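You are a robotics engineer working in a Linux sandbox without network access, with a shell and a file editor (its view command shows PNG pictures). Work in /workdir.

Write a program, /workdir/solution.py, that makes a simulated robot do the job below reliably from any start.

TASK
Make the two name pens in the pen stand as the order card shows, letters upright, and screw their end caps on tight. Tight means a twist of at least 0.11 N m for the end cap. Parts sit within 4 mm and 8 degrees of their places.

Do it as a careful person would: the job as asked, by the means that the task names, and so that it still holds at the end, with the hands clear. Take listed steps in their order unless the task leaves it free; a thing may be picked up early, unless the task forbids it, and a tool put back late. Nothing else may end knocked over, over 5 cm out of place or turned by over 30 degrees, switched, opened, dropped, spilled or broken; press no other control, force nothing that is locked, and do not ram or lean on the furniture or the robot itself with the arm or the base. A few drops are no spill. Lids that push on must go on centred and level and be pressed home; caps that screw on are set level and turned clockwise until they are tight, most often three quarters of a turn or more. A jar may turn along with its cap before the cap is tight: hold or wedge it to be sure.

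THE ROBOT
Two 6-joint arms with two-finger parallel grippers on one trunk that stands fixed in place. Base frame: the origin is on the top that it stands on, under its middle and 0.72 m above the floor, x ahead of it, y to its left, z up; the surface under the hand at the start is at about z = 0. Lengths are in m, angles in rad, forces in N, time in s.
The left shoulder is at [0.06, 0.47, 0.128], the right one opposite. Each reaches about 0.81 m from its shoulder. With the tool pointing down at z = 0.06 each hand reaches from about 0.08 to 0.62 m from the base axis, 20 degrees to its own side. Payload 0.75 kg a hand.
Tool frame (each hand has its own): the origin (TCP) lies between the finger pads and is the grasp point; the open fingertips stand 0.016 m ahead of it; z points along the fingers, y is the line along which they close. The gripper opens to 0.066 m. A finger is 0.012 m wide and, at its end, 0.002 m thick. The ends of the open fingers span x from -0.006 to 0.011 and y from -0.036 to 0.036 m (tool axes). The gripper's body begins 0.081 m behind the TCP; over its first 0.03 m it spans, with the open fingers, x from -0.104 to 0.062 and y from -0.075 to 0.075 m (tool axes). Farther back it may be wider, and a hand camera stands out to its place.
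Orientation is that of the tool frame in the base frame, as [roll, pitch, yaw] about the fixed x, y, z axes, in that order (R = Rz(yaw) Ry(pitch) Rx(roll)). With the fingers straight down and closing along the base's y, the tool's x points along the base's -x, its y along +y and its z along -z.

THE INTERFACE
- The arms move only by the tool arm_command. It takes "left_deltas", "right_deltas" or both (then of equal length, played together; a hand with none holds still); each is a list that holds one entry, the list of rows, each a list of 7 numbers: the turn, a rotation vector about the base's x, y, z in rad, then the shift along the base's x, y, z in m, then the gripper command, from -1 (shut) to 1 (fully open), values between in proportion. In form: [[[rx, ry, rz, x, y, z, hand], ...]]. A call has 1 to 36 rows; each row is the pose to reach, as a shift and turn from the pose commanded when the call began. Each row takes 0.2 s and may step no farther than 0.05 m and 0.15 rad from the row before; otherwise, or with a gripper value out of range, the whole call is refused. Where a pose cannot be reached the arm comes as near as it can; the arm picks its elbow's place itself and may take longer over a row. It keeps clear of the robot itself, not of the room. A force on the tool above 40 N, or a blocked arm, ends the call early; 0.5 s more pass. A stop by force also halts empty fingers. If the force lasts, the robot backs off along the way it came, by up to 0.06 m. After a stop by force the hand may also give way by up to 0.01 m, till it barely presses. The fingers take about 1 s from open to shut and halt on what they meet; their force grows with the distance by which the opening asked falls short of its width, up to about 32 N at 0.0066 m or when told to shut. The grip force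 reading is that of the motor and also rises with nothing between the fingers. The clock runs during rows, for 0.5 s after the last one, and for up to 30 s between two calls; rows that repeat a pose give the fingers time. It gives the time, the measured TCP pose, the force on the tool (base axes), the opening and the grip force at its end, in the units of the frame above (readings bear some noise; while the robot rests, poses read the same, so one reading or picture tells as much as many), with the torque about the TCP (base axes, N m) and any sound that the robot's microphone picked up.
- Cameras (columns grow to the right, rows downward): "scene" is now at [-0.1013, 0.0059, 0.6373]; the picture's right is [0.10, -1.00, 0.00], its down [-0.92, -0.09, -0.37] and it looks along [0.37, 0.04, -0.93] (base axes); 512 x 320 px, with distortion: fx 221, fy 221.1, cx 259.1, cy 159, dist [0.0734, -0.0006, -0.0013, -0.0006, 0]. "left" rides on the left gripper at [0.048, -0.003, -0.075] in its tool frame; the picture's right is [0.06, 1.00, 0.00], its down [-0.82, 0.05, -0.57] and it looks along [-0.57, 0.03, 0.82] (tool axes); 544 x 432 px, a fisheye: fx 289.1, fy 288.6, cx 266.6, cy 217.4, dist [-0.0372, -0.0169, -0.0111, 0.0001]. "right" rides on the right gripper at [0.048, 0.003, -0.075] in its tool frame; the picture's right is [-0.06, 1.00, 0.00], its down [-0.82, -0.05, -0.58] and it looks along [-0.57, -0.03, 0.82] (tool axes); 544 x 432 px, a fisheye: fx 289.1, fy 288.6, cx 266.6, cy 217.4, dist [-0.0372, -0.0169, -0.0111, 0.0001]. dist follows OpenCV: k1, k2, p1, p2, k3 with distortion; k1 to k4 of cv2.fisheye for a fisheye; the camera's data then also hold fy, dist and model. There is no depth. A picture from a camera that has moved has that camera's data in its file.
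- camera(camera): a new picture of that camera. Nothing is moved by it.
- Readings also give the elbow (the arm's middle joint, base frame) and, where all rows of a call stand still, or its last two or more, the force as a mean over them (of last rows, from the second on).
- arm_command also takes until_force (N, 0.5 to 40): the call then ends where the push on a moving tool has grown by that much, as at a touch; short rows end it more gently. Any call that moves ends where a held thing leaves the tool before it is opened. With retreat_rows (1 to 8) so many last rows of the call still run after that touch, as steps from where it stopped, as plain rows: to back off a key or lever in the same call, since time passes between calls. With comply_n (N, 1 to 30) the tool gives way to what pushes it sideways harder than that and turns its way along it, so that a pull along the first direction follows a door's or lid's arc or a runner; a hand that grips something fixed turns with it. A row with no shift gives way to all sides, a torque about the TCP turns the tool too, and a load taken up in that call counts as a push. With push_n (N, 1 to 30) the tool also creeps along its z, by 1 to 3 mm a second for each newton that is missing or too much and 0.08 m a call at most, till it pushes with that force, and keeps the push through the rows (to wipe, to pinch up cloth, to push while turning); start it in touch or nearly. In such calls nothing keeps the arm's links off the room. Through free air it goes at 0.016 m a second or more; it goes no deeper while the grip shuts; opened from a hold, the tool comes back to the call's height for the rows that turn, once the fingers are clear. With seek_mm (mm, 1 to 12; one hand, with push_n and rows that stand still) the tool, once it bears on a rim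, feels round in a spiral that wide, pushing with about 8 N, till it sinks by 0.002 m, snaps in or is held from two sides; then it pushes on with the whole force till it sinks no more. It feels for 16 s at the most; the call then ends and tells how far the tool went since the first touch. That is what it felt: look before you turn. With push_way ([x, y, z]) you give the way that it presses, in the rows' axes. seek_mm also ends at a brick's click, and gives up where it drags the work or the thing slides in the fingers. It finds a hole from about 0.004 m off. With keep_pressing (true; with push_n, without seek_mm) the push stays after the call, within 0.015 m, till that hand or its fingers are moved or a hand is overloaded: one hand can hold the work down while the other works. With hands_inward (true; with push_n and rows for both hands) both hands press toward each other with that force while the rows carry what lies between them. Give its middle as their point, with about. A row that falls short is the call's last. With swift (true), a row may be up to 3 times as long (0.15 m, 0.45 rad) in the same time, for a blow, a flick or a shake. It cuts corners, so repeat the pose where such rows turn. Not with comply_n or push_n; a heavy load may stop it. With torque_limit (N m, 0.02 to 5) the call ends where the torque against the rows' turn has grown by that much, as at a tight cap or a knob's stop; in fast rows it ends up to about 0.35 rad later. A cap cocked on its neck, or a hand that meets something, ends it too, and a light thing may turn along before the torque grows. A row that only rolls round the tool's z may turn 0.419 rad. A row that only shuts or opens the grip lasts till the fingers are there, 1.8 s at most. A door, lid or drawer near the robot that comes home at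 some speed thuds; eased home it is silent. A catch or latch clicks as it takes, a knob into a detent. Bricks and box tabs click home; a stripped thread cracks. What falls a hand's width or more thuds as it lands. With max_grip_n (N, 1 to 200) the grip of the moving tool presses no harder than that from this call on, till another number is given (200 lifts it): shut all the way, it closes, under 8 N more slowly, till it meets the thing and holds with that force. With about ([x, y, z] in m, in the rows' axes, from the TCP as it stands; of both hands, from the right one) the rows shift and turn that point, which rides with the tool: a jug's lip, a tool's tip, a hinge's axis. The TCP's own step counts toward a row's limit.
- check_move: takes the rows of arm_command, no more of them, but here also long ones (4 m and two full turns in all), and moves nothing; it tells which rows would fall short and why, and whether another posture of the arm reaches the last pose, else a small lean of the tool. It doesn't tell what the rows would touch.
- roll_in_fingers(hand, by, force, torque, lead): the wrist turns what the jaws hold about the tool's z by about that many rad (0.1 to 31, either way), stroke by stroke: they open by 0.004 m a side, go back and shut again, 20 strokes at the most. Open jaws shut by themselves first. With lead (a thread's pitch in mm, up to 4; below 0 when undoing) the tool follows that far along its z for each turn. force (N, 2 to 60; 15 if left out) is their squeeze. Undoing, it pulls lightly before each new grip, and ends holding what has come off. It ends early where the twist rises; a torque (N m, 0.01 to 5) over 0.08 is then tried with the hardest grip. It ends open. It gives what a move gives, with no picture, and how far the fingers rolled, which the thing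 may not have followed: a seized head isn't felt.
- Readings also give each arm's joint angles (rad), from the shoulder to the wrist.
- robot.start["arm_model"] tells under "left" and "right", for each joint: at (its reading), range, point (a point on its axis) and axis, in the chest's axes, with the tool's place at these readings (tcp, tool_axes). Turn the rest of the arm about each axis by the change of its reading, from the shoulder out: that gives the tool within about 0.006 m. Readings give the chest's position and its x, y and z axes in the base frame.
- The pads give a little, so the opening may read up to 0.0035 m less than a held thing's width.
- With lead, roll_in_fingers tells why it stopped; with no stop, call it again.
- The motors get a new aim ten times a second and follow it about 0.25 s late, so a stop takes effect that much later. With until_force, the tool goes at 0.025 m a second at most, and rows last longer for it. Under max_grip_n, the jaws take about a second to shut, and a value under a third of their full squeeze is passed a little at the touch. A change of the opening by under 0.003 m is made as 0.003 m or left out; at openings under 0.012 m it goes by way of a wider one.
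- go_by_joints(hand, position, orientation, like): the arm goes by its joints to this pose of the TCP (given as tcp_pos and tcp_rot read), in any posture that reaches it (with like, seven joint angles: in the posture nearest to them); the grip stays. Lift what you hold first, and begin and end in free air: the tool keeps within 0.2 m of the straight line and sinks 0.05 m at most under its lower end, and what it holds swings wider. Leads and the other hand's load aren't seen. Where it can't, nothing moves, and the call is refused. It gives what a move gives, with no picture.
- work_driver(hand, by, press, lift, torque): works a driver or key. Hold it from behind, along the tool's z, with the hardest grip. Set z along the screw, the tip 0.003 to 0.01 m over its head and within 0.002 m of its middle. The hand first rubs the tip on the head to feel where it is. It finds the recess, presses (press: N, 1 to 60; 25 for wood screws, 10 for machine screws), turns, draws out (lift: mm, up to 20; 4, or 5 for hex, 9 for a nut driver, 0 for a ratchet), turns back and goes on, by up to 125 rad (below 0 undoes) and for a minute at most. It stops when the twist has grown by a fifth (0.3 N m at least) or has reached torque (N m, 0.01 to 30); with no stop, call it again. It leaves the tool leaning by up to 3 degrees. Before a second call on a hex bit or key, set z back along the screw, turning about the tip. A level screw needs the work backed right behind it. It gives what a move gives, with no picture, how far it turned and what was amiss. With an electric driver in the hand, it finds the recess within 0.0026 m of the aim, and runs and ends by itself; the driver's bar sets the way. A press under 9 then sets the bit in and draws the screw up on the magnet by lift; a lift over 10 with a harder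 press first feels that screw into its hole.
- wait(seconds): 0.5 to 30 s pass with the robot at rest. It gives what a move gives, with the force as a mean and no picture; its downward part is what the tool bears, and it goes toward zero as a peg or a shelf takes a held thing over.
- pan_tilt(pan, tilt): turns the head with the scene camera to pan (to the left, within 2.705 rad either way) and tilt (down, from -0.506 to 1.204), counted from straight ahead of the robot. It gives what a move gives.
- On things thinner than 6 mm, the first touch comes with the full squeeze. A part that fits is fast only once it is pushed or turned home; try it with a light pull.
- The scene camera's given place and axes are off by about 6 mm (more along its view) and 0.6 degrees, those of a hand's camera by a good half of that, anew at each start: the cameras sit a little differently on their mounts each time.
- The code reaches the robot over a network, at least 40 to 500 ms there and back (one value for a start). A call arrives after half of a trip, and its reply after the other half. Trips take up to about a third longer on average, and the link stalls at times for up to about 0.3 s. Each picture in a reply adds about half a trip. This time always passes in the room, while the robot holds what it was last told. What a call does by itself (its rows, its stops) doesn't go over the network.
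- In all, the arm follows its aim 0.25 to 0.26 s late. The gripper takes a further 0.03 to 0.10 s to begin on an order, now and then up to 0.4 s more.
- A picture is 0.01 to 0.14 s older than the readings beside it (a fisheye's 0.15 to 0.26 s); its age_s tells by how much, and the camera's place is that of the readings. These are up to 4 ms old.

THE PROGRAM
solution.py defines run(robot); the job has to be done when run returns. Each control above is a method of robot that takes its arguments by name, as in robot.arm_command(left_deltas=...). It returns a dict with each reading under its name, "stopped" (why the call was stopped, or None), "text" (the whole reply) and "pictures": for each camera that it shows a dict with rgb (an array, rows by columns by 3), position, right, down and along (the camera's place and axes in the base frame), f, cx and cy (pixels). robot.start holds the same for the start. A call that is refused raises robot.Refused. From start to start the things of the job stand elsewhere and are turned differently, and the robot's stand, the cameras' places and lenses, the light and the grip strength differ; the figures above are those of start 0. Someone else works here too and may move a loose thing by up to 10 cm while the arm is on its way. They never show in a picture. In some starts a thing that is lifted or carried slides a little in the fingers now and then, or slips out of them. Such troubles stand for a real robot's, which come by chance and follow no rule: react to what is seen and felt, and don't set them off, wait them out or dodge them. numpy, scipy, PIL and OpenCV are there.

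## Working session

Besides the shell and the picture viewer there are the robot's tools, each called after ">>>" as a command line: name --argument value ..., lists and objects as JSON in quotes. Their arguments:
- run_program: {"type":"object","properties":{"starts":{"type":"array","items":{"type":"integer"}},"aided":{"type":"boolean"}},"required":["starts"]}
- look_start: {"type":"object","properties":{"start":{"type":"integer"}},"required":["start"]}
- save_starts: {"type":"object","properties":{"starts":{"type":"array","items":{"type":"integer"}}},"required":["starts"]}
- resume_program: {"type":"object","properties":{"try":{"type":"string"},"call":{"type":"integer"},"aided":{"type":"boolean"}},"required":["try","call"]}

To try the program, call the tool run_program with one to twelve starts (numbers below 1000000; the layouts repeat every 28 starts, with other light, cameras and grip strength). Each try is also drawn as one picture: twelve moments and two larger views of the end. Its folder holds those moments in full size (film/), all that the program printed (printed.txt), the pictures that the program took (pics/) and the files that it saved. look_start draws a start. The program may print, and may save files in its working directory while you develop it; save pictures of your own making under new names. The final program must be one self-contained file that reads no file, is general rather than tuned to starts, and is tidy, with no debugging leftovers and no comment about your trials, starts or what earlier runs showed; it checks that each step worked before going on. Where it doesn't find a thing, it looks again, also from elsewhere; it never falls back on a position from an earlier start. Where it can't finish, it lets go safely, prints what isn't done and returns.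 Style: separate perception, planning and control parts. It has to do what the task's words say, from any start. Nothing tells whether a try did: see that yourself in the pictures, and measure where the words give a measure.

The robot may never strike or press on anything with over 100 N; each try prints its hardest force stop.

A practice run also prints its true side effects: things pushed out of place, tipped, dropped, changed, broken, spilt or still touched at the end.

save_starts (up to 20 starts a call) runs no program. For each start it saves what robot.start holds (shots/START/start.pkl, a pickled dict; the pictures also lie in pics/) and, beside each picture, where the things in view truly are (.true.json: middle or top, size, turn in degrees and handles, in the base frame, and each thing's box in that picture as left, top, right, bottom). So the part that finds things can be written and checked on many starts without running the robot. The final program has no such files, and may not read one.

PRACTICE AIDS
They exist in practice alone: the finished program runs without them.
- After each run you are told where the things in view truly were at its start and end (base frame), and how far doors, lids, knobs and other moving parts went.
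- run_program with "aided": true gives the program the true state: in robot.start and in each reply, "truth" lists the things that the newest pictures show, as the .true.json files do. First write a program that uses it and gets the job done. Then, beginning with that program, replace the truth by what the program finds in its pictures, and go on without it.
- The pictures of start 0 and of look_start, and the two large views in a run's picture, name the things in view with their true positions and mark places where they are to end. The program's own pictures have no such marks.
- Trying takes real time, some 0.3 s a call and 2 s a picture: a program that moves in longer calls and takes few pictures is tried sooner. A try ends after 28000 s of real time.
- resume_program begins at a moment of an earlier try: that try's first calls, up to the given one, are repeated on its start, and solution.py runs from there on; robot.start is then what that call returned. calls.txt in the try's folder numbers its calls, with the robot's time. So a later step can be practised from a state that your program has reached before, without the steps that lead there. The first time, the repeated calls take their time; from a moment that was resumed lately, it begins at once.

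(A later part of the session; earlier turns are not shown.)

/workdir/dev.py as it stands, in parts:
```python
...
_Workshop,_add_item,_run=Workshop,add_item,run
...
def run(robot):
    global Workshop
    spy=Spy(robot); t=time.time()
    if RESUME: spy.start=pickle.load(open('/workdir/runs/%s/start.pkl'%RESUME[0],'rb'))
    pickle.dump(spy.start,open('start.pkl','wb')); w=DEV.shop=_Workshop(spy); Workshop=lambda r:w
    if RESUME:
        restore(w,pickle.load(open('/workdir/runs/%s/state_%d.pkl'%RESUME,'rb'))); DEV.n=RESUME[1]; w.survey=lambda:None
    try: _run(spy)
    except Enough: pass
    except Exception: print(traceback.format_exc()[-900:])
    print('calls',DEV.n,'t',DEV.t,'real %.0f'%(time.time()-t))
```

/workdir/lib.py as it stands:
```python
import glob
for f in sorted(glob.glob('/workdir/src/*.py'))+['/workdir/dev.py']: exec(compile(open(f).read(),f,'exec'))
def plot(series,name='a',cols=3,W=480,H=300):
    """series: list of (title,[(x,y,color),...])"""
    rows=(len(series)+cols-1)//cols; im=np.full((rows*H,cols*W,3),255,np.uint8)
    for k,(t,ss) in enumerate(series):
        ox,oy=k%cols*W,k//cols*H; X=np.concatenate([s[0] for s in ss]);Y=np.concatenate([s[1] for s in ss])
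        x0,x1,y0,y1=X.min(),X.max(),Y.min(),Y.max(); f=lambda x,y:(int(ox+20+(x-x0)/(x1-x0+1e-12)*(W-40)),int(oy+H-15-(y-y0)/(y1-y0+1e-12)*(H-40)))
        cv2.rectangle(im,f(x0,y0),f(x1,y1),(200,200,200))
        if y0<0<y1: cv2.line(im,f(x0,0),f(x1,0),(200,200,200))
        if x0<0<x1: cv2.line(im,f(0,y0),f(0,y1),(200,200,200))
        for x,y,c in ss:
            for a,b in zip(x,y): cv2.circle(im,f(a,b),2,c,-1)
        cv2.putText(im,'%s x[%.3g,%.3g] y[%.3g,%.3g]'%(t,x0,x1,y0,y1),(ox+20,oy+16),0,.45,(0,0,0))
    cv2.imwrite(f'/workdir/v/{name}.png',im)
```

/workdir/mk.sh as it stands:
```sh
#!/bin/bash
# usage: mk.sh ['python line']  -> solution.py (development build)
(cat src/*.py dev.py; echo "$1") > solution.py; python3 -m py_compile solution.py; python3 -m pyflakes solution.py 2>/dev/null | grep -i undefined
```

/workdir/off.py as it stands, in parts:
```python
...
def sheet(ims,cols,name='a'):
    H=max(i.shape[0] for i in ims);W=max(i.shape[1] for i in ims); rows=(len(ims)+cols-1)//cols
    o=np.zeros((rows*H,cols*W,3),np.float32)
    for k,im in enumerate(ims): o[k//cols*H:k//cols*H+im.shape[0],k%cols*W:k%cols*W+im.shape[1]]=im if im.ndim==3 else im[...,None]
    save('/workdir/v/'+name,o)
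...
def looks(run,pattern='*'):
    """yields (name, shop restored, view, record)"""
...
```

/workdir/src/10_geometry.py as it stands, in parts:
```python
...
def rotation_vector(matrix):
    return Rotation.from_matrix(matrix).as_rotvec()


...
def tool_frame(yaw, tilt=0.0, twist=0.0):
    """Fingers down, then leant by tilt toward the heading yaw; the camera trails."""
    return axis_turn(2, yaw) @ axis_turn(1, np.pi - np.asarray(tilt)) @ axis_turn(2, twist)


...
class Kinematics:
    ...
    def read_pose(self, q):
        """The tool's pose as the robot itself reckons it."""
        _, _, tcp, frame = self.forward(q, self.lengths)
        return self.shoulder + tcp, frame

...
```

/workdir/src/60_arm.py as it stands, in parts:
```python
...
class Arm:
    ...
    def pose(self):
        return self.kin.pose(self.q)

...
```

>>> run_program --starts '[2,3,7]'

```text
start 2: the program ran to its end; ended at 121 s after 60 calls; force stops 0; side effects: none; picture: runs/041_start2/film.png
truly, at the start (base frame, m): teal pen middle [0.302, -0.265, 0.006], turned 180.0 degrees; letter bead middle [0.365, 0.041, 0.008], turned 6.0 degrees; letter bead middle [0.287, 0.193, 0.008], turned -123.0 degrees; letter bead middle [0.274, 0.147, 0.008], turned -139.0 degrees; letter bead middle [0.163, 0.142, 0.008], turned 24.0 degrees; letter bead middle [0.362, 0.081, 0.008], turned 112.0 degrees; letter bead middle [0.38, -0.049, 0.008], turned -133.0 degrees; pink round bead middle [0.123, -0.031, 0.007], turned 83.0 degrees; purple pen middle [0.376, -0.255, 0.006], turned -179.0 degrees; yellow round bead middle [0.435, 0.027, 0.011], turned 15.0 degrees; letter bead middle [0.336, 0.289, 0.008], turned 173.0 degrees; letter bead middle [0.108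, 0.288, 0.008], turned -69.0 degrees; letter bead middle [0.405, 0.157, 0.008], turned 41.0 degrees; letter bead middle [0.275, -0.134, 0.008], turned -150.0 degrees; yellow round bead middle [0.448, -0.118, 0.011], turned 35.0 degrees; end cap middle [0.105, -0.269, 0.007], turned 154.0 degrees
truly, at the end (base frame, m): teal pen middle [0.302, -0.265, 0.006], turned 180.0 degrees; letter bead middle [0.365, 0.041, 0.008], turned 6.0 degrees; letter bead middle [0.287, 0.193, 0.008], turned -123.0 degrees; letter bead middle [0.274, 0.147, 0.008], turned -139.0 degrees; letter bead middle [0.163, 0.142, 0.008], turned 24.0 degrees; letter bead middle [0.362, 0.081, 0.008], turned 112.0 degrees; letter bead middle [0.38, -0.049, 0.008], turned -133.0 degrees; pink round bead middle [0.123, -0.031, 0.007], turned 83.0 degrees; purple pen middle [0.376, -0.255, 0.006], turned -179.0 degrees; yellow round bead middle [0.435, 0.027, 0.011], turned 15.0 degrees; letter bead middle [0.336, 0.289, 0.008], turned 173.0 degrees; letter bead middle [0.108, 0.288, 0.008], turned -69.0 degrees; letter bead middle [0.405, 0.157, 0.008], turned 41.0 degrees; letter bead middle [0.275, -0.134, 0.008], turned -150.0 degrees; yellow round bead middle [0.448, -0.118, 0.011], turned 35.0 degrees; end cap middle [0.105, -0.269, 0.007], turned 154.0 degrees
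007, in add_item
    arm = fetch(shop, pen, item)
  File "solution.py", line 1977, in fetch
    pick(shop, plan.arm, part, plan.tool, item)
    ~~~~^^^^^^^^^^^^^^^^^^^^^^^^^^^^^^^^^^^^^^^
  File "solution.py", line 1713, in pick
    arm.centre(hold.point, part.position, 0.001, hover=0.006, tries=4)
    ~~~~~~~~~~^^^^^^^^^^^^^^^^^^^^^^^^^^^^^^^^^^^^^^^^^^^^^^^^^^^^^^^^
  File "solution.py", line 1559, in centre
    self.nudge(point, miss)
    ~~~~~~~~~~^^^^^^^^^^^^^
  File "solution.py", line 1546, in nudge
    self.step(step / max(1.0, np.abs(step).max() / 0.05))
    ~~~~~~~~~^^^^^^^^^^^^^^^^^^^^^^^^^^^^^^^^^^^^^^^^^^^^
  File "solution.py", line 1537, in step
    self.play([aim + kick - step / 2] * (np.abs(step).max() > 0.03) + [aim + kick] * 2 + [aim])
              ~~~~~~~~~~~~~~~~~~~~~~~~^~~~~~~~~~~~~~~~~~~~~~~~~~~~~
TypeError: can't multiply sequence by non-int of type 'numpy.bool'

calls 60 t 121.2 real 85

start 3: the program ran to its end; ended at 140 s after 60 calls; force stops 0; side effects: none; picture: runs/041_start3/film.png
truly, at the start (base frame, m): teal pen middle [0.16, -0.124, 0.006], turned 158.0 degrees; letter bead middle [0.197, 0.517, 0.008], turned 28.0 degrees; letter bead middle [0.366, 0.292, 0.008], turned 151.0 degrees; letter bead middle [0.416, 0.495, 0.008], turned 88.0 degrees; letter bead middle [0.329, 0.127, 0.008], turned -16.0 degrees; letter bead middle [0.106, 0.342, 0.008], turned 19.0 degrees; letter bead middle [0.131, 0.044, 0.008], turned 68.0 degrees; pink round bead middle [0.031, -0.211, 0.007], turned 7.0 degrees; purple pen middle [0.282, -0.136, 0.006], turned 173.0 degrees; yellow round bead middle [0.196, -0.281, 0.011], turned -52.0 degrees; letter bead middle [0.324, 0.288, 0.008], turned 96.0 degrees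; letter bead middle [0.105, 0.09, 0.008], turned 17.0 degrees; letter bead middle [0.071, 0.285, 0.008], turned -16.0 degrees; letter bead middle [0.289, 0.11, 0.008], turned -54.0 degrees; yellow round bead middle [0.055, -0.071, 0.011], turned -103.0 degrees; end cap middle [0.152, -0.286, 0.007], turned -67.0 degrees
truly, at the end (base frame, m): teal pen middle [0.16, -0.124, 0.006], turned 158.0 degrees; letter bead middle [0.197, 0.517, 0.008], turned 28.0 degrees; letter bead middle [0.366, 0.292, 0.008], turned 151.0 degrees; letter bead middle [0.416, 0.495, 0.008], turned 88.0 degrees; letter bead middle [0.329, 0.127, 0.008], turned -16.0 degrees; letter bead middle [0.106, 0.342, 0.008], turned 19.0 degrees; letter bead middle [0.131, 0.044, 0.008], turned 68.0 degrees; pink round bead middle [0.031, -0.211, 0.007], turned 7.0 degrees; purple pen middle [0.282, -0.136, 0.006], turned 173.0 degrees; yellow round bead middle [0.196, -0.281, 0.011], turned -52.0 degrees; letter bead middle [0.324, 0.288, 0.008], turned 96.0 degrees; letter bead middle [0.105, 0.09, 0.008], turned 17.0 degrees; letter bead middle [0.071, 0.285, 0.008], turned -16.0 degrees; letter bead middle [0.289, 0.11, 0.008], turned -54.0 degrees; yellow round bead middle [0.055, -0.071, 0.011], turned -103.0 degrees; end cap middle [0.152, -0.286, 0.007], turned -67.0 degrees
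007, in add_item
    arm = fetch(shop, pen, item)
  File "solution.py", line 1977, in fetch
    pick(shop, plan.arm, part, plan.tool, item)
    ~~~~^^^^^^^^^^^^^^^^^^^^^^^^^^^^^^^^^^^^^^^
  File "solution.py", line 1713, in pick
    arm.centre(hold.point, part.position, 0.001, hover=0.006, tries=4)
    ~~~~~~~~~~^^^^^^^^^^^^^^^^^^^^^^^^^^^^^^^^^^^^^^^^^^^^^^^^^^^^^^^^
  File "solution.py", line 1559, in centre
    self.nudge(point, miss)
    ~~~~~~~~~~^^^^^^^^^^^^^
  File "solution.py", line 1546, in nudge
    self.step(step / max(1.0, np.abs(step).max() / 0.05))
    ~~~~~~~~~^^^^^^^^^^^^^^^^^^^^^^^^^^^^^^^^^^^^^^^^^^^^
  File "solution.py", line 1537, in step
    self.play([aim + kick - step / 2] * (np.abs(step).max() > 0.03) + [aim + kick] * 2 + [aim])
              ~~~~~~~~~~~~~~~~~~~~~~~~^~~~~~~~~~~~~~~~~~~~~~~~~~~~~
TypeError: can't multiply sequence by non-int of type 'numpy.bool'

calls 60 t 139.6 real 93

start 7: the program ran to its end; ended at 136 s after 59 calls; force stops 0; side effects: none; picture: runs/041_start7/film.png
truly, at the start (base frame, m): teal pen middle [0.306, -0.164, 0.006], turned -179.0 degrees; letter bead middle [0.375, 0.207, 0.008], turned -78.0 degrees; letter bead middle [0.198, 0.241, 0.008], turned -144.0 degrees; letter bead middle [0.203, 0.353, 0.008], turned -101.0 degrees; letter bead middle [0.163, 0.395, 0.008], turned -119.0 degrees; letter bead middle [0.39, 0.254, 0.008], turned 63.0 degrees; letter bead middle [0.177, 0.025, 0.008], turned -164.0 degrees; pink round bead middle [0.382, 0.027, 0.007], turned 150.0 degrees; purple pen middle [0.388, -0.241, 0.006], turned -159.0 degrees; yellow round bead middle [0.042, -0.157, 0.011], turned -137.0 degrees; letter bead middle [0.269, 0.393, 0.008], turned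 18.0 degrees; letter bead middle [0.391, 0.422, 0.008], turned -35.0 degrees; letter bead middle [0.32, 0.215, 0.008], turned -156.0 degrees; letter bead middle [0.186, 0.089, 0.008], turned 139.0 degrees; yellow round bead middle [0.064, -0.06, 0.011], turned -161.0 degrees; end cap middle [0.25, -0.071, 0.007], turned -155.0 degrees
truly, at the end (base frame, m): teal pen middle [0.306, -0.164, 0.006], turned -179.0 degrees; letter bead middle [0.375, 0.207, 0.008], turned -78.0 degrees; letter bead middle [0.198, 0.241, 0.008], turned -144.0 degrees; letter bead middle [0.203, 0.353, 0.008], turned -101.0 degrees; letter bead middle [0.163, 0.395, 0.008], turned -119.0 degrees; letter bead middle [0.39, 0.254, 0.008], turned 63.0 degrees; letter bead middle [0.177, 0.025, 0.008], turned -164.0 degrees; pink round bead middle [0.382, 0.027, 0.007], turned 150.0 degrees; purple pen middle [0.388, -0.241, 0.006], turned -159.0 degrees; yellow round bead middle [0.042, -0.157, 0.011], turned -137.0 degrees; letter bead middle [0.269, 0.393, 0.008], turned 18.0 degrees; letter bead middle [0.391, 0.422, 0.008], turned -35.0 degrees; letter bead middle [0.32, 0.215, 0.008], turned -156.0 degrees; letter bead middle [0.186, 0.089, 0.008], turned 139.0 degrees; yellow round bead middle [0.064, -0.06, 0.011], turned -161.0 degrees; end cap middle [0.25, -0.071, 0.007], turned -155.0 degrees
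007, in add_item
    arm = fetch(shop, pen, item)
  File "solution.py", line 1977, in fetch
    pick(shop, plan.arm, part, plan.tool, item)
    ~~~~^^^^^^^^^^^^^^^^^^^^^^^^^^^^^^^^^^^^^^^
  File "solution.py", line 1713, in pick
    arm.centre(hold.point, part.position, 0.001, hover=0.006, tries=4)
    ~~~~~~~~~~^^^^^^^^^^^^^^^^^^^^^^^^^^^^^^^^^^^^^^^^^^^^^^^^^^^^^^^^
  File "solution.py", line 1559, in centre
    self.nudge(point, miss)
    ~~~~~~~~~~^^^^^^^^^^^^^
  File "solution.py", line 1546, in nudge
    self.step(step / max(1.0, np.abs(step).max() / 0.05))
    ~~~~~~~~~^^^^^^^^^^^^^^^^^^^^^^^^^^^^^^^^^^^^^^^^^^^^
  File "solution.py", line 1537, in step
    self.play([aim + kick - step / 2] * (np.abs(step).max() > 0.03) + [aim + kick] * 2 + [aim])
              ~~~~~~~~~~~~~~~~~~~~~~~~^~~~~~~~~~~~~~~~~~~~~~~~~~~~~
TypeError: can't multiply sequence by non-int of type 'numpy.bool'

calls 59 t 136.1 real 89
```

```bash
cd /workdir && sed -i 's/\* (np.abs(step).max() > 0.03) +/* int(np.abs(step).max() > 0.03) +/' src/60_arm.py && sed -i 's/traceback.format_exc()\[-900:\]/"\\n".join(l for l in traceback.format_exc().split("\\n") if "~~" not in l and "^^" not in l)[-500:]/' dev.py && ./mk.sh ''
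```

```text
(no output)
```

>>> run_program --starts '[2,3,7]'

```text
start 2: the program ran to its end; ended at 687 s after 513 calls; force stops 0; side effects: none; picture: runs/042_start2/film.png
truly, at the start (base frame, m): teal pen middle [0.302, -0.265, 0.006], turned 180.0 degrees; letter bead middle [0.365, 0.041, 0.008], turned 6.0 degrees; letter bead middle [0.287, 0.193, 0.008], turned -123.0 degrees; letter bead middle [0.274, 0.147, 0.008], turned -139.0 degrees; letter bead middle [0.163, 0.142, 0.008], turned 24.0 degrees; letter bead middle [0.362, 0.081, 0.008], turned 112.0 degrees; letter bead middle [0.38, -0.049, 0.008], turned -133.0 degrees; pink round bead middle [0.123, -0.031, 0.007], turned 83.0 degrees; purple pen middle [0.376, -0.255, 0.006], turned -179.0 degrees; yellow round bead middle [0.435, 0.027, 0.011], turned 15.0 degrees; letter bead middle [0.336, 0.289, 0.008], turned 173.0 degrees; letter bead middle [0.108, 0.288, 0.008], turned -69.0 degrees; letter bead middle [0.405, 0.157, 0.008], turned 41.0 degrees; letter bead middle [0.275, -0.134, 0.008], turned -150.0 degrees; yellow round bead middle [0.448, -0.118, 0.011], turned 35.0 degrees; end cap middle [0.105, -0.269, 0.007], turned 154.0 degrees
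truly, at the end (base frame, m): teal pen middle [0.27, 0.047, 0.099], turned 179.0 degrees; letter bead middle [0.27, 0.047, 0.091], turned 77.0 degrees; letter bead middle [0.27, 0.047, 0.106], turned 161.0 degrees; letter bead middle [0.27, 0.049, 0.136], turned -15.0 degrees; letter bead middle [0.27, 0.049, 0.121], turned -14.0 degrees; letter bead middle [0.269, 0.05, 0.151], turned -131.0 degrees; letter bead middle [0.269, 0.05, 0.166], turned -139.0 degrees; pink round bead middle [0.269, 0.05, 0.181], turned -160.0 degrees; purple pen middle [0.269, -0.047, 0.099], turned 135.0 degrees; yellow round bead middle [0.435, 0.027, 0.011], turned 15.0 degrees; letter bead middle [0.336, 0.289, 0.008], turned 173.0 degrees; letter bead middle [0.108, 0.288, 0.008], turned -69.0 degrees; letter bead middle [0.405, 0.157, 0.008], turned 41.0 degrees; letter bead middle [0.275, -0.134, 0.008], turned -150.0 degrees; yellow round bead middle [0.448, -0.118, 0.011], turned 35.0 degrees; end cap middle [0.269, 0.051, 0.196], turned 58.0 degrees
letter bead L: the letter bead is not where it was
yellow bead: no free way for the right arm
yellow bead: no free way for the right arm
yellow bead: no free way for the right arm
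yellow bead: no free way for the right arm
Traceback (most recent call last):
  File "solution.py", line 2078, in run
    try: _run(spy)
  File "solution.py", line 2025, in run
    add_item(shop, pen, item)
  File "solution.py", line 2070, in add_item
    return _add_item(shop,pen,item)
  File "solution.py", line 2014, in add_item
    raise Trouble(f"the {name_of(item)} could not be put in its place")
<run_path>.Trouble: the yellow bead could not be put in its place

calls 513 t 687.1 real 696

start 3: the program ran to its end; ended at 214 s after 114 calls; force stops 0; side effects: none; picture: runs/042_start3/film.png
truly, at the start (base frame, m): teal pen middle [0.16, -0.124, 0.006], turned 158.0 degrees; letter bead middle [0.197, 0.517, 0.008], turned 28.0 degrees; letter bead middle [0.366, 0.292, 0.008], turned 151.0 degrees; letter bead middle [0.416, 0.495, 0.008], turned 88.0 degrees; letter bead middle [0.329, 0.127, 0.008], turned -16.0 degrees; letter bead middle [0.106, 0.342, 0.008], turned 19.0 degrees; letter bead middle [0.131, 0.044, 0.008], turned 68.0 degrees; pink round bead middle [0.031, -0.211, 0.007], turned 7.0 degrees; purple pen middle [0.282, -0.136, 0.006], turned 173.0 degrees; yellow round bead middle [0.196, -0.281, 0.011], turned -52.0 degrees; letter bead middle [0.324, 0.288, 0.008], turned 96.0 degrees; letter bead middle [0.105, 0.09, 0.008], turned 17.0 degrees; letter bead middle [0.071, 0.285, 0.008], turned -16.0 degrees; letter bead middle [0.289, 0.11, 0.008], turned -54.0 degrees; yellow round bead middle [0.055, -0.071, 0.011], turned -103.0 degrees; end cap middle [0.152, -0.286, 0.007], turned -67.0 degrees
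truly, at the end (base frame, m): teal pen middle [0.22, 0.145, 0.099], turned -90.0 degrees; letter bead middle [0.197, 0.517, 0.008], turned 28.0 degrees; letter bead middle [0.366, 0.292, 0.008], turned 151.0 degrees; letter bead middle [0.416, 0.495, 0.008], turned 88.0 degrees; letter bead middle [0.329, 0.127, 0.008], turned -16.0 degrees; letter bead middle [0.106, 0.342, 0.008], turned 19.0 degrees; letter bead middle [0.131, 0.044, 0.008], turned 68.0 degrees; pink round bead middle [0.031, -0.211, 0.007], turned 7.0 degrees; purple pen middle [0.282, -0.136, 0.006], turned 173.0 degrees; yellow round bead middle [0.196, -0.281, 0.011], turned -52.0 degrees; letter bead middle [0.324, 0.288, 0.008], turned 96.0 degrees; letter bead middle [0.105, 0.09, 0.008], turned 17.0 degrees; letter bead middle [0.071, 0.285, 0.008], turned -16.0 degrees; letter bead middle [0.289, 0.11, 0.008], turned -54.0 degrees; yellow round bead middle [0.055, -0.071, 0.011], turned -103.0 degrees; end cap middle [0.152, -0.286, 0.007], turned -67.0 degrees
teal pen: the other hand finds no view of the hole
rame.T), positions - origin]), **options)
  File "solution.py", line 1474, in send
    reply = self.robot.arm_command(**{self.side + "_deltas": [rows.tolist()]}, **options)
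  File "solution.py", line 2043, in f
    r=getattr(s.r,name)(**k); DEV.n+=1; DEV.t=r.get('t',DEV.t)
Refused: row 1 steps farther than a row can; nothing moved

calls 113 t 213.7 real 157

start 7: the program ran to its end; ended at 500 s after 331 calls; force stops 0; side effects: none; picture: runs/042_start7/film.png
truly, at the start (base frame, m): teal pen middle [0.306, -0.164, 0.006], turned -179.0 degrees; letter bead middle [0.375, 0.207, 0.008], turned -78.0 degrees; letter bead middle [0.198, 0.241, 0.008], turned -144.0 degrees; letter bead middle [0.203, 0.353, 0.008], turned -101.0 degrees; letter bead middle [0.163, 0.395, 0.008], turned -119.0 degrees; letter bead middle [0.39, 0.254, 0.008], turned 63.0 degrees; letter bead middle [0.177, 0.025, 0.008], turned -164.0 degrees; pink round bead middle [0.382, 0.027, 0.007], turned 150.0 degrees; purple pen middle [0.388, -0.241, 0.006], turned -159.0 degrees; yellow round bead middle [0.042, -0.157, 0.011], turned -137.0 degrees; letter bead middle [0.269, 0.393, 0.008], turned 18.0 degrees; letter bead middle [0.391, 0.422, 0.008], turned -35.0 degrees; letter bead middle [0.32, 0.215, 0.008], turned -156.0 degrees; letter bead middle [0.186, 0.089, 0.008], turned 139.0 degrees; yellow round bead middle [0.064, -0.06, 0.011], turned -161.0 degrees; end cap middle [0.25, -0.071, 0.007], turned -155.0 degrees
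truly, at the end (base frame, m): teal pen middle [0.27, 0.096, 0.099], turned 165.0 degrees; letter bead middle [0.375, 0.207, 0.008], turned -78.0 degrees; letter bead middle [0.27, 0.096, 0.122], turned 92.0 degrees; letter bead middle [0.163, 0.395, 0.008], turned -119.0 degrees; letter bead middle [0.177, 0.025, 0.008], turned -164.0 degrees; pink round bead middle [0.382, 0.027, 0.007], turned 150.0 degrees; purple pen middle [0.388, -0.241, 0.006], turned -159.0 degrees; yellow round bead middle [0.042, -0.157, 0.011], turned -137.0 degrees; letter bead middle [0.269, 0.393, 0.008], turned 18.0 degrees; letter bead middle [0.391, 0.422, 0.008], turned -35.0 degrees; letter bead middle [0.32, 0.215, 0.008], turned -156.0 degrees; letter bead middle [0.186, 0.089, 0.008], turned 139.0 degrees; yellow round bead middle [0.064, -0.06, 0.011], turned -161.0 degrees; end cap middle [0.25, -0.071, 0.007], turned -155.0 degrees; end cap middle [0.241, -0.26, 0.007], turned 50.0 degrees
letter bead B: the fingers missed the letter bead
letter bead B: the fingers missed the letter bead
letter bead B: the fingers missed the letter bead
letter bead B: the fingers missed the letter bead
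Traceback (most recent call last):
  File "solution.py", line 2078, in run
    try: _run(spy)
  File "solution.py", line 2025, in run
    add_item(shop, pen, item)
  File "solution.py", line 2070, in add_item
    return _add_item(shop,pen,item)
  File "solution.py", line 2014, in add_item
    raise Trouble(f"the {name_of(item)} could not be put in its place")
<run_path>.Trouble: the letter bead B could not be put in its place

calls 331 t 500.3 real 373
```

```bash
cd /workdir && cut -c1-200 runs/042_start2/log.txt | grep -v "inspect" | sed -n 1,200p
```

```text
55 ===== teal pen teal pen t 104
55 plan teal pen right 1.7 [0.308, -0.314, 0.005] None
68 grip 0.0115 [-0.6  1.   1.5]
75 barrel [-0.2  0.  28. ] [-0.5  0.5  0. ] [ 0.2  0.1 27.4]
78 barrel [-0.9  0.8  9.7] [-0.3 -0.7  0. ] [-0.6  0.8  9.3]
82 barrel [0.5 0.5 3.1] [ 0.3 -0.3  0. ] [0.1 0.5 3.2]
83 dip [ 0.3 -0.1 -7.6]
85 in [  0.2   0.7 -23.4]
88 ===== teal pen letter bead E t 154
88 plan letter bead E right 1.3 [0.37, 0.04, 0.008] None
98 grip 0.0141 [-0.2 -0.3  1.5]
100 hold 0.49 [-0.2 -0.  -0.1] -0.32
104 hold 0.63 [-0.1  0.3 -0. ] -0.28
106 tip 0.64 [  0.7  -1.4 146.7] [ 0.  -0.1  0.2]
108 over [-0.1 -0.4  3.8]
109 dip [-0.3 -0.2 -4.8]
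110 low [  0.    1.4 -65.4] 0.055
115 ===== teal pen letter bead L t 190
115 plan letter bead L left 1.1 [0.291, 0.193, 0.008] None
125 plan letter bead L left 1.0 [0.202, 0.232, 0.008] None
134 grip 0.0141 [-0.4 -0.6  1. ]
136 hold 0.69 [-0.4  0.2 -0.2] -0.25
141 hold 0.57 [0.7 0.2 0.3] -0.40
143 tip 0.58 [ -1.1   3.4 146.6] [0. 0. 0.]
149 over [-0.7  0.6  4.5]
150 dip [-0.2 -0.  -7.1]
151 low [  0.1  -1.4 -51.8] 0.055
156 ===== teal pen letter bead B t 251
156 plan letter bead B left 1.0 [0.167, 0.141, 0.008] None
165 grip 0.0141 [-0.3  0.2  1.4]
167 hold 0.61 [-0.5  0.2 -0.2] -0.34
171 hold 0.60 [-0.4  0.1 -0.2] -0.35
173 tip 0.59 [ -2.7   4.8 147.4] [-0.1  0.3 -0.3]
176 over [-0.4  0.7  3.8]
177 dip [-0.2  0.2 -8. ]
178 low [  0.4  -1.1 -60.5] 0.055
183 ===== teal pen letter bead B t 284
183 plan letter bead B left 1.0 [0.278, 0.146, 0.008] None
193 grip 0.0141 [-0.6 -1.   1.2]
195 hold 0.59 [-0.   0.2 -0. ] -0.28
199 hold 0.59 [-0.1  0.3 -0. ] -0.28
201 tip 0.59 [ -2.7   5.1 147.2] [-0.1  0.2  0.6]
211 over [-0.6  0.8  2.9]
212 dip [-0.3  0.2 -7.5]
213 low [  1.5  -2.7 -55.2] 0.055
218 ===== teal pen letter bead E t 322
218 plan letter bead E left 1.1 [0.366, 0.081, 0.008] None
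229 grip 0.0141 [ 0.7 -0.4  1.9]
231 hold 0.61 [-0.8  0.1 -0.3] -0.23
235 hold 0.59 [-0.6  0.1 -0.3] -0.45
237 tip 0.59 [ -2.8   5.6 146.6] [-0.  -0.  -0.9]
245 over [-0.8  0.6  4.6]
246 dip [-0.  -0.6 -8.5]
247 low [  1.4  -3.2 -47.9] 0.044999999999999984
252 ===== teal pen letter bead P t 359
252 plan letter bead P right 1.1 [0.385, -0.049, 0.007] None
262 grip 0.0141 [-0.5 -0.9  0.1]
264 hold 0.64 [-0.1 -0.1 -0. ] -0.31
268 hold 0.59 [ 0.4 -0.3  0.2] -0.32
270 tip 0.60 [ -3.5   4.5 146.4] [-0.1  0.2  1.6]
270 over [-0.3 -0.3  4.5]
271 dip [ 0.5 -0.6 -4. ]
276 hold 0.59 [ 0.4 -0.4  0.2] -0.37
278 tip 0.61 [ -3.2   3.5 148.3] [-0.5 -0.2  0.5]
282 over [-0.5  3.3 -0.5]
283 dip [ -0.4   3.3 -10.2]
284 low [ -0.1  -1.2 -35.4] 0.030000000000000002
289 ===== teal pen pink bead t 402
289 plan pink bead left 1.0 [0.129, -0.032, 0.007] None
301 grip 0.0159 [0.2 0.5 1.2]
303 hold 0.76 [-0.1  0.3 -0.1] -0.16
307 hold 0.77 [-0.1  0.2 -0. ] -0.16
309 tip 0.67 [ -4.9   4.5 146.5] [-0.3  0.5 -0.8]
319 over [-0.8  0.2  4.4]
320 dip [-1.2  0.  -6.1]
321 low [ -0.4  -1.2 -18.1] 0.015000000000000017
326 ===== teal pen end cap t 449
326 plan end cap right 3.8 [0.111, -0.269, 0.007] [0.16, 0.0, 0.007]
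336 grip 0.0126 [-1.9 -1.2  0.5]
338 hold 0.48 [ 0.2 -0.2  0.1] -0.34
340 hold 0.45 [ 0.  -0.2  0. ] -0.22
345 plan end cap left 2.8 [0.16, -0.004, 0.007] None
356 grip 0.0126 [-0.8  0.5  0.7]
358 hold 0.69 [-0.1  0.3 -0.1] -0.13
363 steady 0.60 1.7824405070470433 [1.5 0.7 1.6]
365 steady 0.62 0.10494194290692353 [0.4 0.4 2.5]
370 hold 0.62 [-0.   0.2 -0. ] -0.23
370 top 0.42 [ -2.1   6.  140.3]
374 over [-0.2  0.5  8.4]
375 dip [ 0.2 -0.6  4.7]
377 stroke 1.79 0.0126 [ 1.2 -0.6  4.4]
378 pull [ 0.9 -0.7  4.6]
384 regrip 0.41 [ 2.1  1.3 -1. ]
387 regrip 0.43 [-0.   0.2  0.5]
389 stroke 1.79 0.0129 [ 1.5 -1.2  3.4]
393 regrip 0.41 [ 1.3  2.  -0.1]
397 regrip 0.43 [ 0.1  0.2 -1.5]
399 stroke 1.78 0.0126 [1.2 0.1 5.4]
403 regrip 0.42 [ 1.4  1.  -2.6]
406 regrip 0.43 [ 0.4 -0.1 -1.3]
408 stroke 1.79 0.0126 [0.7 0.4 5.6]
412 regrip 0.41 [ 1.9  1.5 -2.1]
414 regrip 0.45 [-0.2 -0.3 -0.6]
416 stroke 1.79 0.0129 [0.9 0.2 4.5]
420 regrip 0.41 [ 1.2  1.6 -0.5]
423 regrip 0.43 [-0.2 -0.8 -0.8]
425 stroke 1.79 0.0122 [1.2 0.4 5.5]
429 regrip 0.42 [ 1.9  1.5 -2.8]
431 regrip 0.43 [ 0.1 -0.5 -1.2]
433 STOP stopped in row 9 (left hand): the torque grew by the amount asked; the commanded pose is now the measured one
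433 stroke 1.60 0.0129 [0.9 0.3 5. ]
438 regrip 0.41 [ 3.3  2.  -1.3]
442 regrip 0.44 [-0.7  0.1  1.3]
444 STOP stopped in row 3 (left hand): the torque grew by the amount asked; the commanded pose is now the measured one
444 stroke -1.62 0.0126 [3.  0.9 3.1]
451 ===== purple pen purple pen t 612
451 plan purple pen right 1.7 [0.382, -0.305, 0.005] None
464 grip 0.0115 [-0.3  0.9  1.7]
471 barrel [-0.7  0.1 25.8] [-0.4 -0.3  0. ] [ 0.  -0.1 25.7]
474 barrel [ 0.4 -0.   9.9] [-0.2  0.2  0. ] [ 0.5 -0.5  9.9]
486 barrel [0.4 0.7 1.1] [ 0.9  0.7 -0. ] [0.1 0.8 2.6]
498 barrel [-0.1  1.   1.3] [ 0.4 -0.5  0. ] [0.4 1.  2.6]
506 barrel [0.3 0.3 3.1] [ 0.7 -0.2  0. ] [0.2 0.4 3.7]
507 dip [ 0.1 -0.7 -4.9]
509 in [  0.5   0.2 -24.3]
512 ===== purple pen yellow bead t 683
512 plan yellow bead right 1.1 [0.44, 0.026, 0.011] None
513 plan yellow bead right 1.1 [0.44, 0.026, 0.011] None
513 plan yellow bead right 1.1 [0.44, 0.026, 0.011] None
513 plan yellow bead right 1.1 [0.44, 0.026, 0.011] None
```

View /workdir/runs/042_start2/film.png

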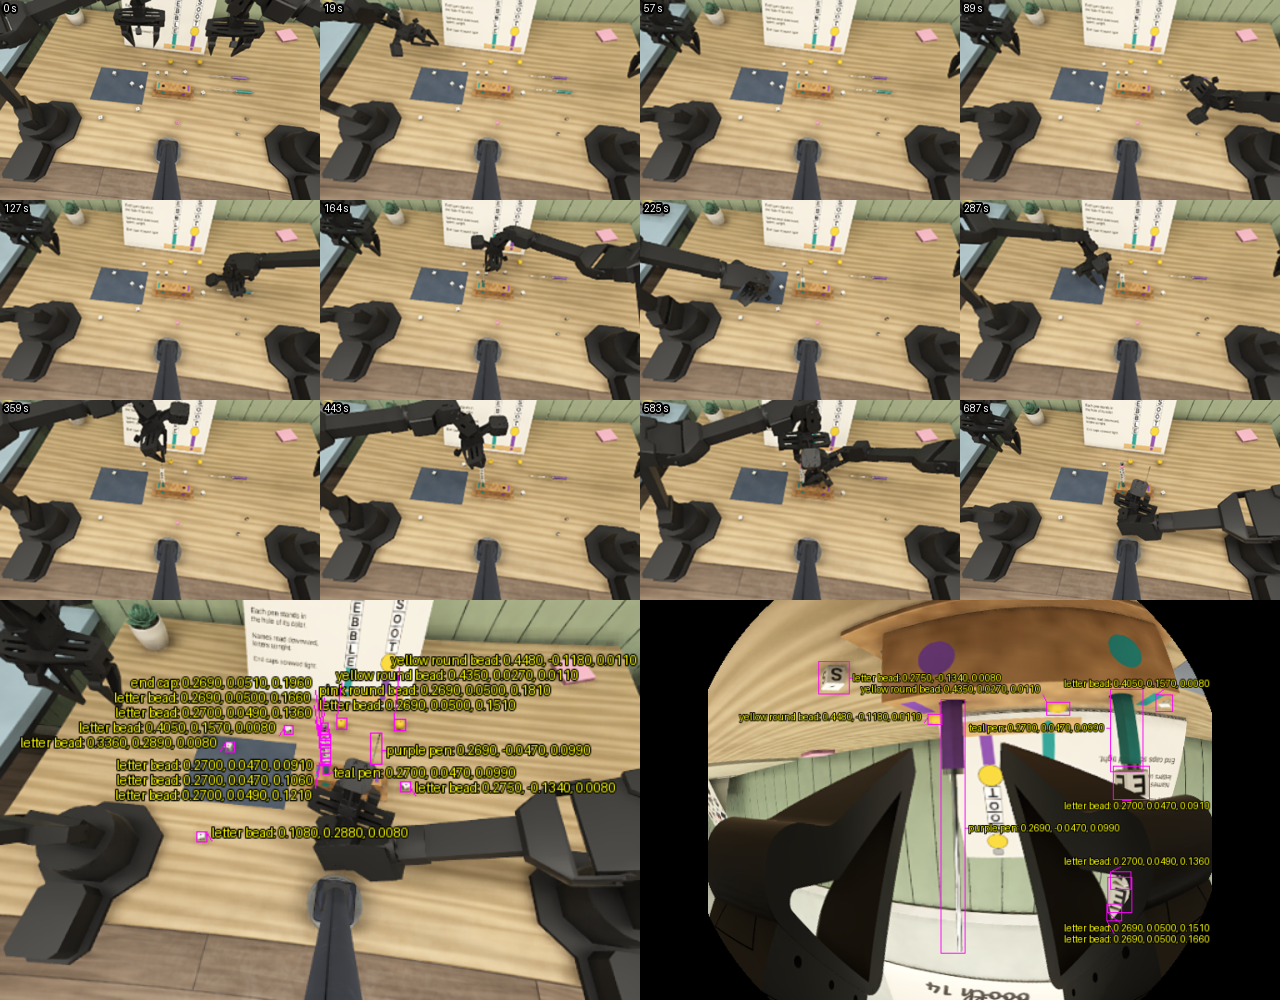

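```bash
cd /workdir && cut -c1-200 runs/042_start3/log.txt; echo; tail -n 42 runs/042_start7/log.txt | cut -c1-200; tail -5 runs/042_start3/calls.txt | cut -c1-300
```

```text
52 ===== teal pen teal pen t 104
52 plan teal pen right 1.8 [0.141, -0.167, 0.006] None
54 inspect teal pen 0.57 [ 0.5 -0.5  0. ] 0
56 inspect teal pen 0.56 [-0.   0.2  0. ] 0
63 inspect teal pen 0.57 [-0.2  0.1  0. ] 0
64 grip 0.0115 [-0.5 -0.6  2. ]
73 plan teal pen right 1.8 [0.1, -0.264, 0.006] None
75 inspect teal pen 0.56 [-0.  -0.4  0. ] 0
77 inspect teal pen 0.56 [ 0.2 -0.1  0. ] 0
84 inspect teal pen 0.56 [-0.2  0.1  0. ] 0
85 grip 0.0115 [-0.2 -0.9  2. ]
93 barrel [ 1.8 -1.2 29.7] [ 0.1  0.3 -0. ] [ 1.5 -0.5 26.3]
96 barrel [ 1.7 -0.2 10.4] [-0.2  0.1  0. ] [ 1.7  0.1 10.1]
100 barrel [ 0.3  0.  -0.1] [ 0.2  0.  -0. ] [-0.   0.3  2.5]
101 dip [ 0.3 -0.6 -6.5]
103 in [  1.1  -0.  -24. ]
106 ===== teal pen letter bead E t 188
106 plan letter bead E left 1.7 [0.195, 0.519, 0.008] None
110 inspect letter bead 0.90 [-0.1  0.1  0. ] 4.1
112 inspect letter bead 0.90 [ 0.3 -0.3  0. ] 4.2

214 inspect letter bead 0.78 [-0.1  0.   0. ] 4.6
218 inspect letter bead 0.80 [0.4 0.  0. ] 3.9
219 grip 0.0141 [-0.7 -0.1  0.8]
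221 hold 0.61 [-0.6  0.1 -0.3] -0.27
225 hold 0.57 [-0.6  0.2 -0.3] -0.33
227 tip 0.64 [  2.   -2.5 146.2] [ 0.2 -0.3  0.5]
228 over [-0.5  0.6  3.6]
229 dip [ 0.2 -0.4 -7.5]
230 low [ -1.4   1.  -55.5] 0.055
235 ===== teal pen letter bead B t 357
235 plan letter bead B left 1.1 [0.207, 0.354, 0.008] None
237 inspect letter bead 0.92 [-0.2  0.1  0. ] 4.0
239 inspect letter bead 0.87 [0.1 0.2 0. ] 3.5
243 inspect letter bead 0.89 [-0.1  0.4  0. ] 3.3
244 grip 0.0141 [-1.1  1.1  0.9]
246 hold 0.61 [-0.3  0.3 -0.1] -0.33
250 hold 0.58 [-0.4  0.3 -0.2] -0.33
252 tip 0.61 [  2.1  -2.8 146.3] [ 0.1 -0.3  0.3]
256 over [-0.3  0.5  3.8]
257 dip [ 0.5 -0.5 -6.8]
258 low [ -1.    2.3 -58.7] 0.055
263 ===== teal pen letter bead B t 400
263 plan letter bead B left 3.4 [0.167, 0.396, 0.008] None
265 inspect letter bead 0.96 [0.1 0.1 0. ] 3.0
267 inspect letter bead 0.96 [-0.1 -0.1  0. ] 3.2
277 inspect letter bead 0.95 [-0.3  0.2  0. ] 2.1
278 grip 0.0000 [  0.9  19.3 149.4]
280 plan letter bead B left 3.5 [0.167, 0.396, 0.008] None
282 inspect letter bead 0.96 [0.3 0.1 0. ] 2.6
284 inspect letter bead 0.96 [ 0.1 -0.1  0. ] 3.1
294 inspect letter bead 0.95 [-0.6 -0.3  0. ] 1.8
295 grip 0.0000 [ -1.1  22.3 159.9]
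297 plan letter bead B left 3.5 [0.167, 0.396, 0.008] None
299 inspect letter bead 0.96 [0.6 0.2 0. ] 2.9
301 inspect letter bead 0.96 [ 0.1 -0.   0. ] 3.0
311 inspect letter bead 0.95 [-0.3 -0.2  0. ] 1.9
312 grip 0.0000 [  1.5  24.7 153. ]
314 plan letter bead B left 3.4 [0.167, 0.396, 0.008] None
316 inspect letter bead 0.97 [-0.   0.4  0. ] 2.7
318 inspect letter bead 0.97 [ 0.4 -0.2  0. ] 3.0
328 inspect letter bead 0.95 [-0.5 -0.2  0. ] 1.9
329 grip 0.0000 [ -3.1  21.4 155. ]
109 206.6 s arm_command
110 206.8 s camera
111 209.2 s arm_command
112 209.4 s camera
113 213.7 s arm_command
```

```bash
cd /workdir && cat > t.py <<'E'
from off import *
np.set_printoptions(precision=3)
ims=[]
for run,pat in (('042_start7','02[67]*'),('042_start3','011*')):
  for n,w,v,r in looks(run,pat):
    a=v.arm; print(n,a.q,a.command-a.q,a.pose()[0],a.pose()[1][:,2]); ims.append(v.rgb)
print(a.kin.low,a.kin.high,a.kin.crook)
sheet(ims,3)
E
python3 t.py
```

```text
0263_thread_left [-0.927  0.013  1.587 -0.289  1.244  0.645] [-0.    -0.019 -0.027  0.002  0.014 -0.004] [0.274 0.097 0.236] [-0.004 -0.394 -0.919]
0265_inspect_left [-0.589 -0.611  2.701 -0.042  1.067 -0.09 ] [ 0.008 -0.018  0.017  0.006 -0.004 -0.02 ] [0.174 0.39  0.061] [ 0.004 -0.007 -1.   ]
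0267_inspect_left [-0.587 -0.569  2.725 -0.043  1.004 -0.08 ] [ 0.005  0.028  0.043  0.006 -0.065 -0.027] [0.175 0.39  0.049] [ 0.002 -0.007 -1.   ]
0277_inspect_left [-0.658 -0.279  2.163 -0.065  1.652  0.139] [ 0.002  0.     0.072  0.009 -0.078 -0.029] [0.204 0.348 0.156] [-0.301  0.205 -0.931]
0110_inspect_left [-0.174 -0.398  2.628  0.378  1.17  -2.143] [ 0.044 -0.016  0.007 -0.025 -0.005 -0.123] [0.201 0.516 0.062] [-0.158  0.373 -0.914]
0112_inspect_left [-0.2   -0.37   2.64   0.4    1.135 -2.068] [ 0.068  0.042  0.04  -0.022 -0.082 -0.238] [0.204 0.515 0.056] [-0.144  0.389 -0.91 ]
[-2.954 -1.715  0.45  -2.954  0.3   -2.954] [2.954 1.122 3.007 2.954 2.099 2.954] 0.19595279305330954
```

View /workdir/v/a.png

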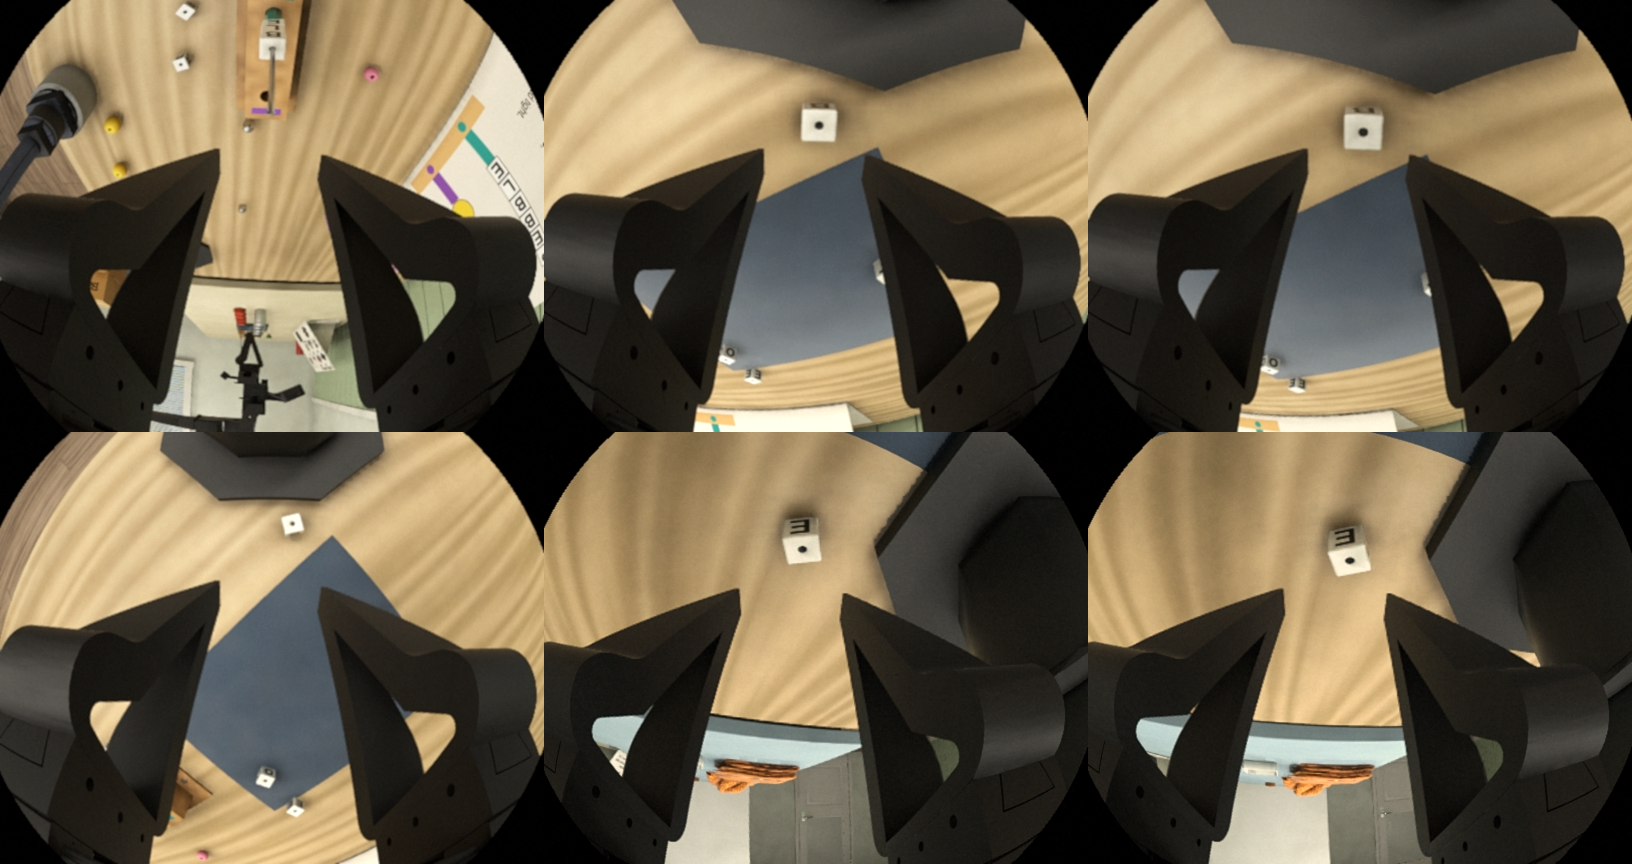

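```bash
cd /workdir && cat > exp/cm.py <<'E'
def run(robot):
    w=_Workshop(robot); a=w.arms[0]
    o,f=a.kin.read_pose(a.q); log=open('log.txt','w')
    def chk(poses):
        rows=[[*rotation_vector(F@f.T),*(p-o),1.0] for p,F in poses]
        t=time.time(); r=robot.check_move(left_deltas=[rows]); print(time.time()-t,{k:v for k,v in r.items() if k!='text'},r['text'],file=log)
    chk([(np.array([0.167,0.396,0.012]),tool_frame(-0.589+0.09))])
    chk([(np.array([0.167,0.396,0.012]),tool_frame(-0.589+0.09+np.pi))])
    chk([(np.array([0.167,0.396,0.012]),tool_frame(-0.589+np.pi,0.4))])
    chk([(np.array([0.06+r,0.47,0.012]),tool_frame(0.)) for r in np.arange(0.3,0.1,-0.01)])
    chk([(np.array([0.06+r,0.47,0.012]),tool_frame(1.57)) for r in np.arange(0.3,0.1,-0.01)])
    chk([(np.array([r,0.0,0.05]),tool_frame(0.)) for r in np.arange(0.3,0.03,-0.01)])
E
./mk.sh "$(cat exp/cm.py)"
```

```text
(no output)
```

>>> run_program --starts '[7]' --aided true

```text
start 7: the program ran to its end; ended at 1 s after 6 calls; force stops 0; side effects: none; picture: runs/043_start7/film.png
truly, at the start (base frame, m): teal pen middle [0.306, -0.164, 0.006], turned -179.0 degrees; letter bead middle [0.375, 0.207, 0.008], turned -78.0 degrees; letter bead middle [0.198, 0.241, 0.008], turned -144.0 degrees; letter bead middle [0.203, 0.353, 0.008], turned -101.0 degrees; letter bead middle [0.163, 0.395, 0.008], turned -119.0 degrees; letter bead middle [0.39, 0.254, 0.008], turned 63.0 degrees; letter bead middle [0.177, 0.025, 0.008], turned -164.0 degrees; pink round bead middle [0.382, 0.027, 0.007], turned 150.0 degrees; purple pen middle [0.388, -0.241, 0.006], turned -159.0 degrees; yellow round bead middle [0.042, -0.157, 0.011], turned -137.0 degrees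; letter bead middle [0.269, 0.393, 0.008], turned 18.0 degrees; letter bead middle [0.391, 0.422, 0.008], turned -35.0 degrees; letter bead middle [0.32, 0.215, 0.008], turned -156.0 degrees; letter bead middle [0.186, 0.089, 0.008], turned 139.0 degrees; yellow round bead middle [0.064, -0.06, 0.011], turned -161.0 degrees; end cap middle [0.25, -0.071, 0.007], turned -155.0 degrees
truly, at the end (base frame, m): teal pen middle [0.306, -0.164, 0.006], turned -179.0 degrees; letter bead middle [0.375, 0.207, 0.008], turned -78.0 degrees; letter bead middle [0.198, 0.241, 0.008], turned -144.0 degrees; letter bead middle [0.203, 0.353, 0.008], turned -101.0 degrees; letter bead middle [0.163, 0.395, 0.008], turned -119.0 degrees; letter bead middle [0.39, 0.254, 0.008], turned 63.0 degrees; letter bead middle [0.177, 0.025, 0.008], turned -164.0 degrees; pink round bead middle [0.382, 0.027, 0.007], turned 150.0 degrees; purple pen middle [0.388, -0.241, 0.006], turned -159.0 degrees; yellow round bead middle [0.042, -0.157, 0.011], turned -137.0 degrees; letter bead middle [0.269, 0.393, 0.008], turned 18.0 degrees; letter bead middle [0.391, 0.422, 0.008], turned -35.0 degrees; letter bead middle [0.32, 0.215, 0.008], turned -156.0 degrees; letter bead middle [0.186, 0.089, 0.008], turned 139.0 degrees; yellow round bead middle [0.064, -0.06, 0.011], turned -161.0 degrees; end cap middle [0.25, -0.071, 0.007], turned -155.0 degrees
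```

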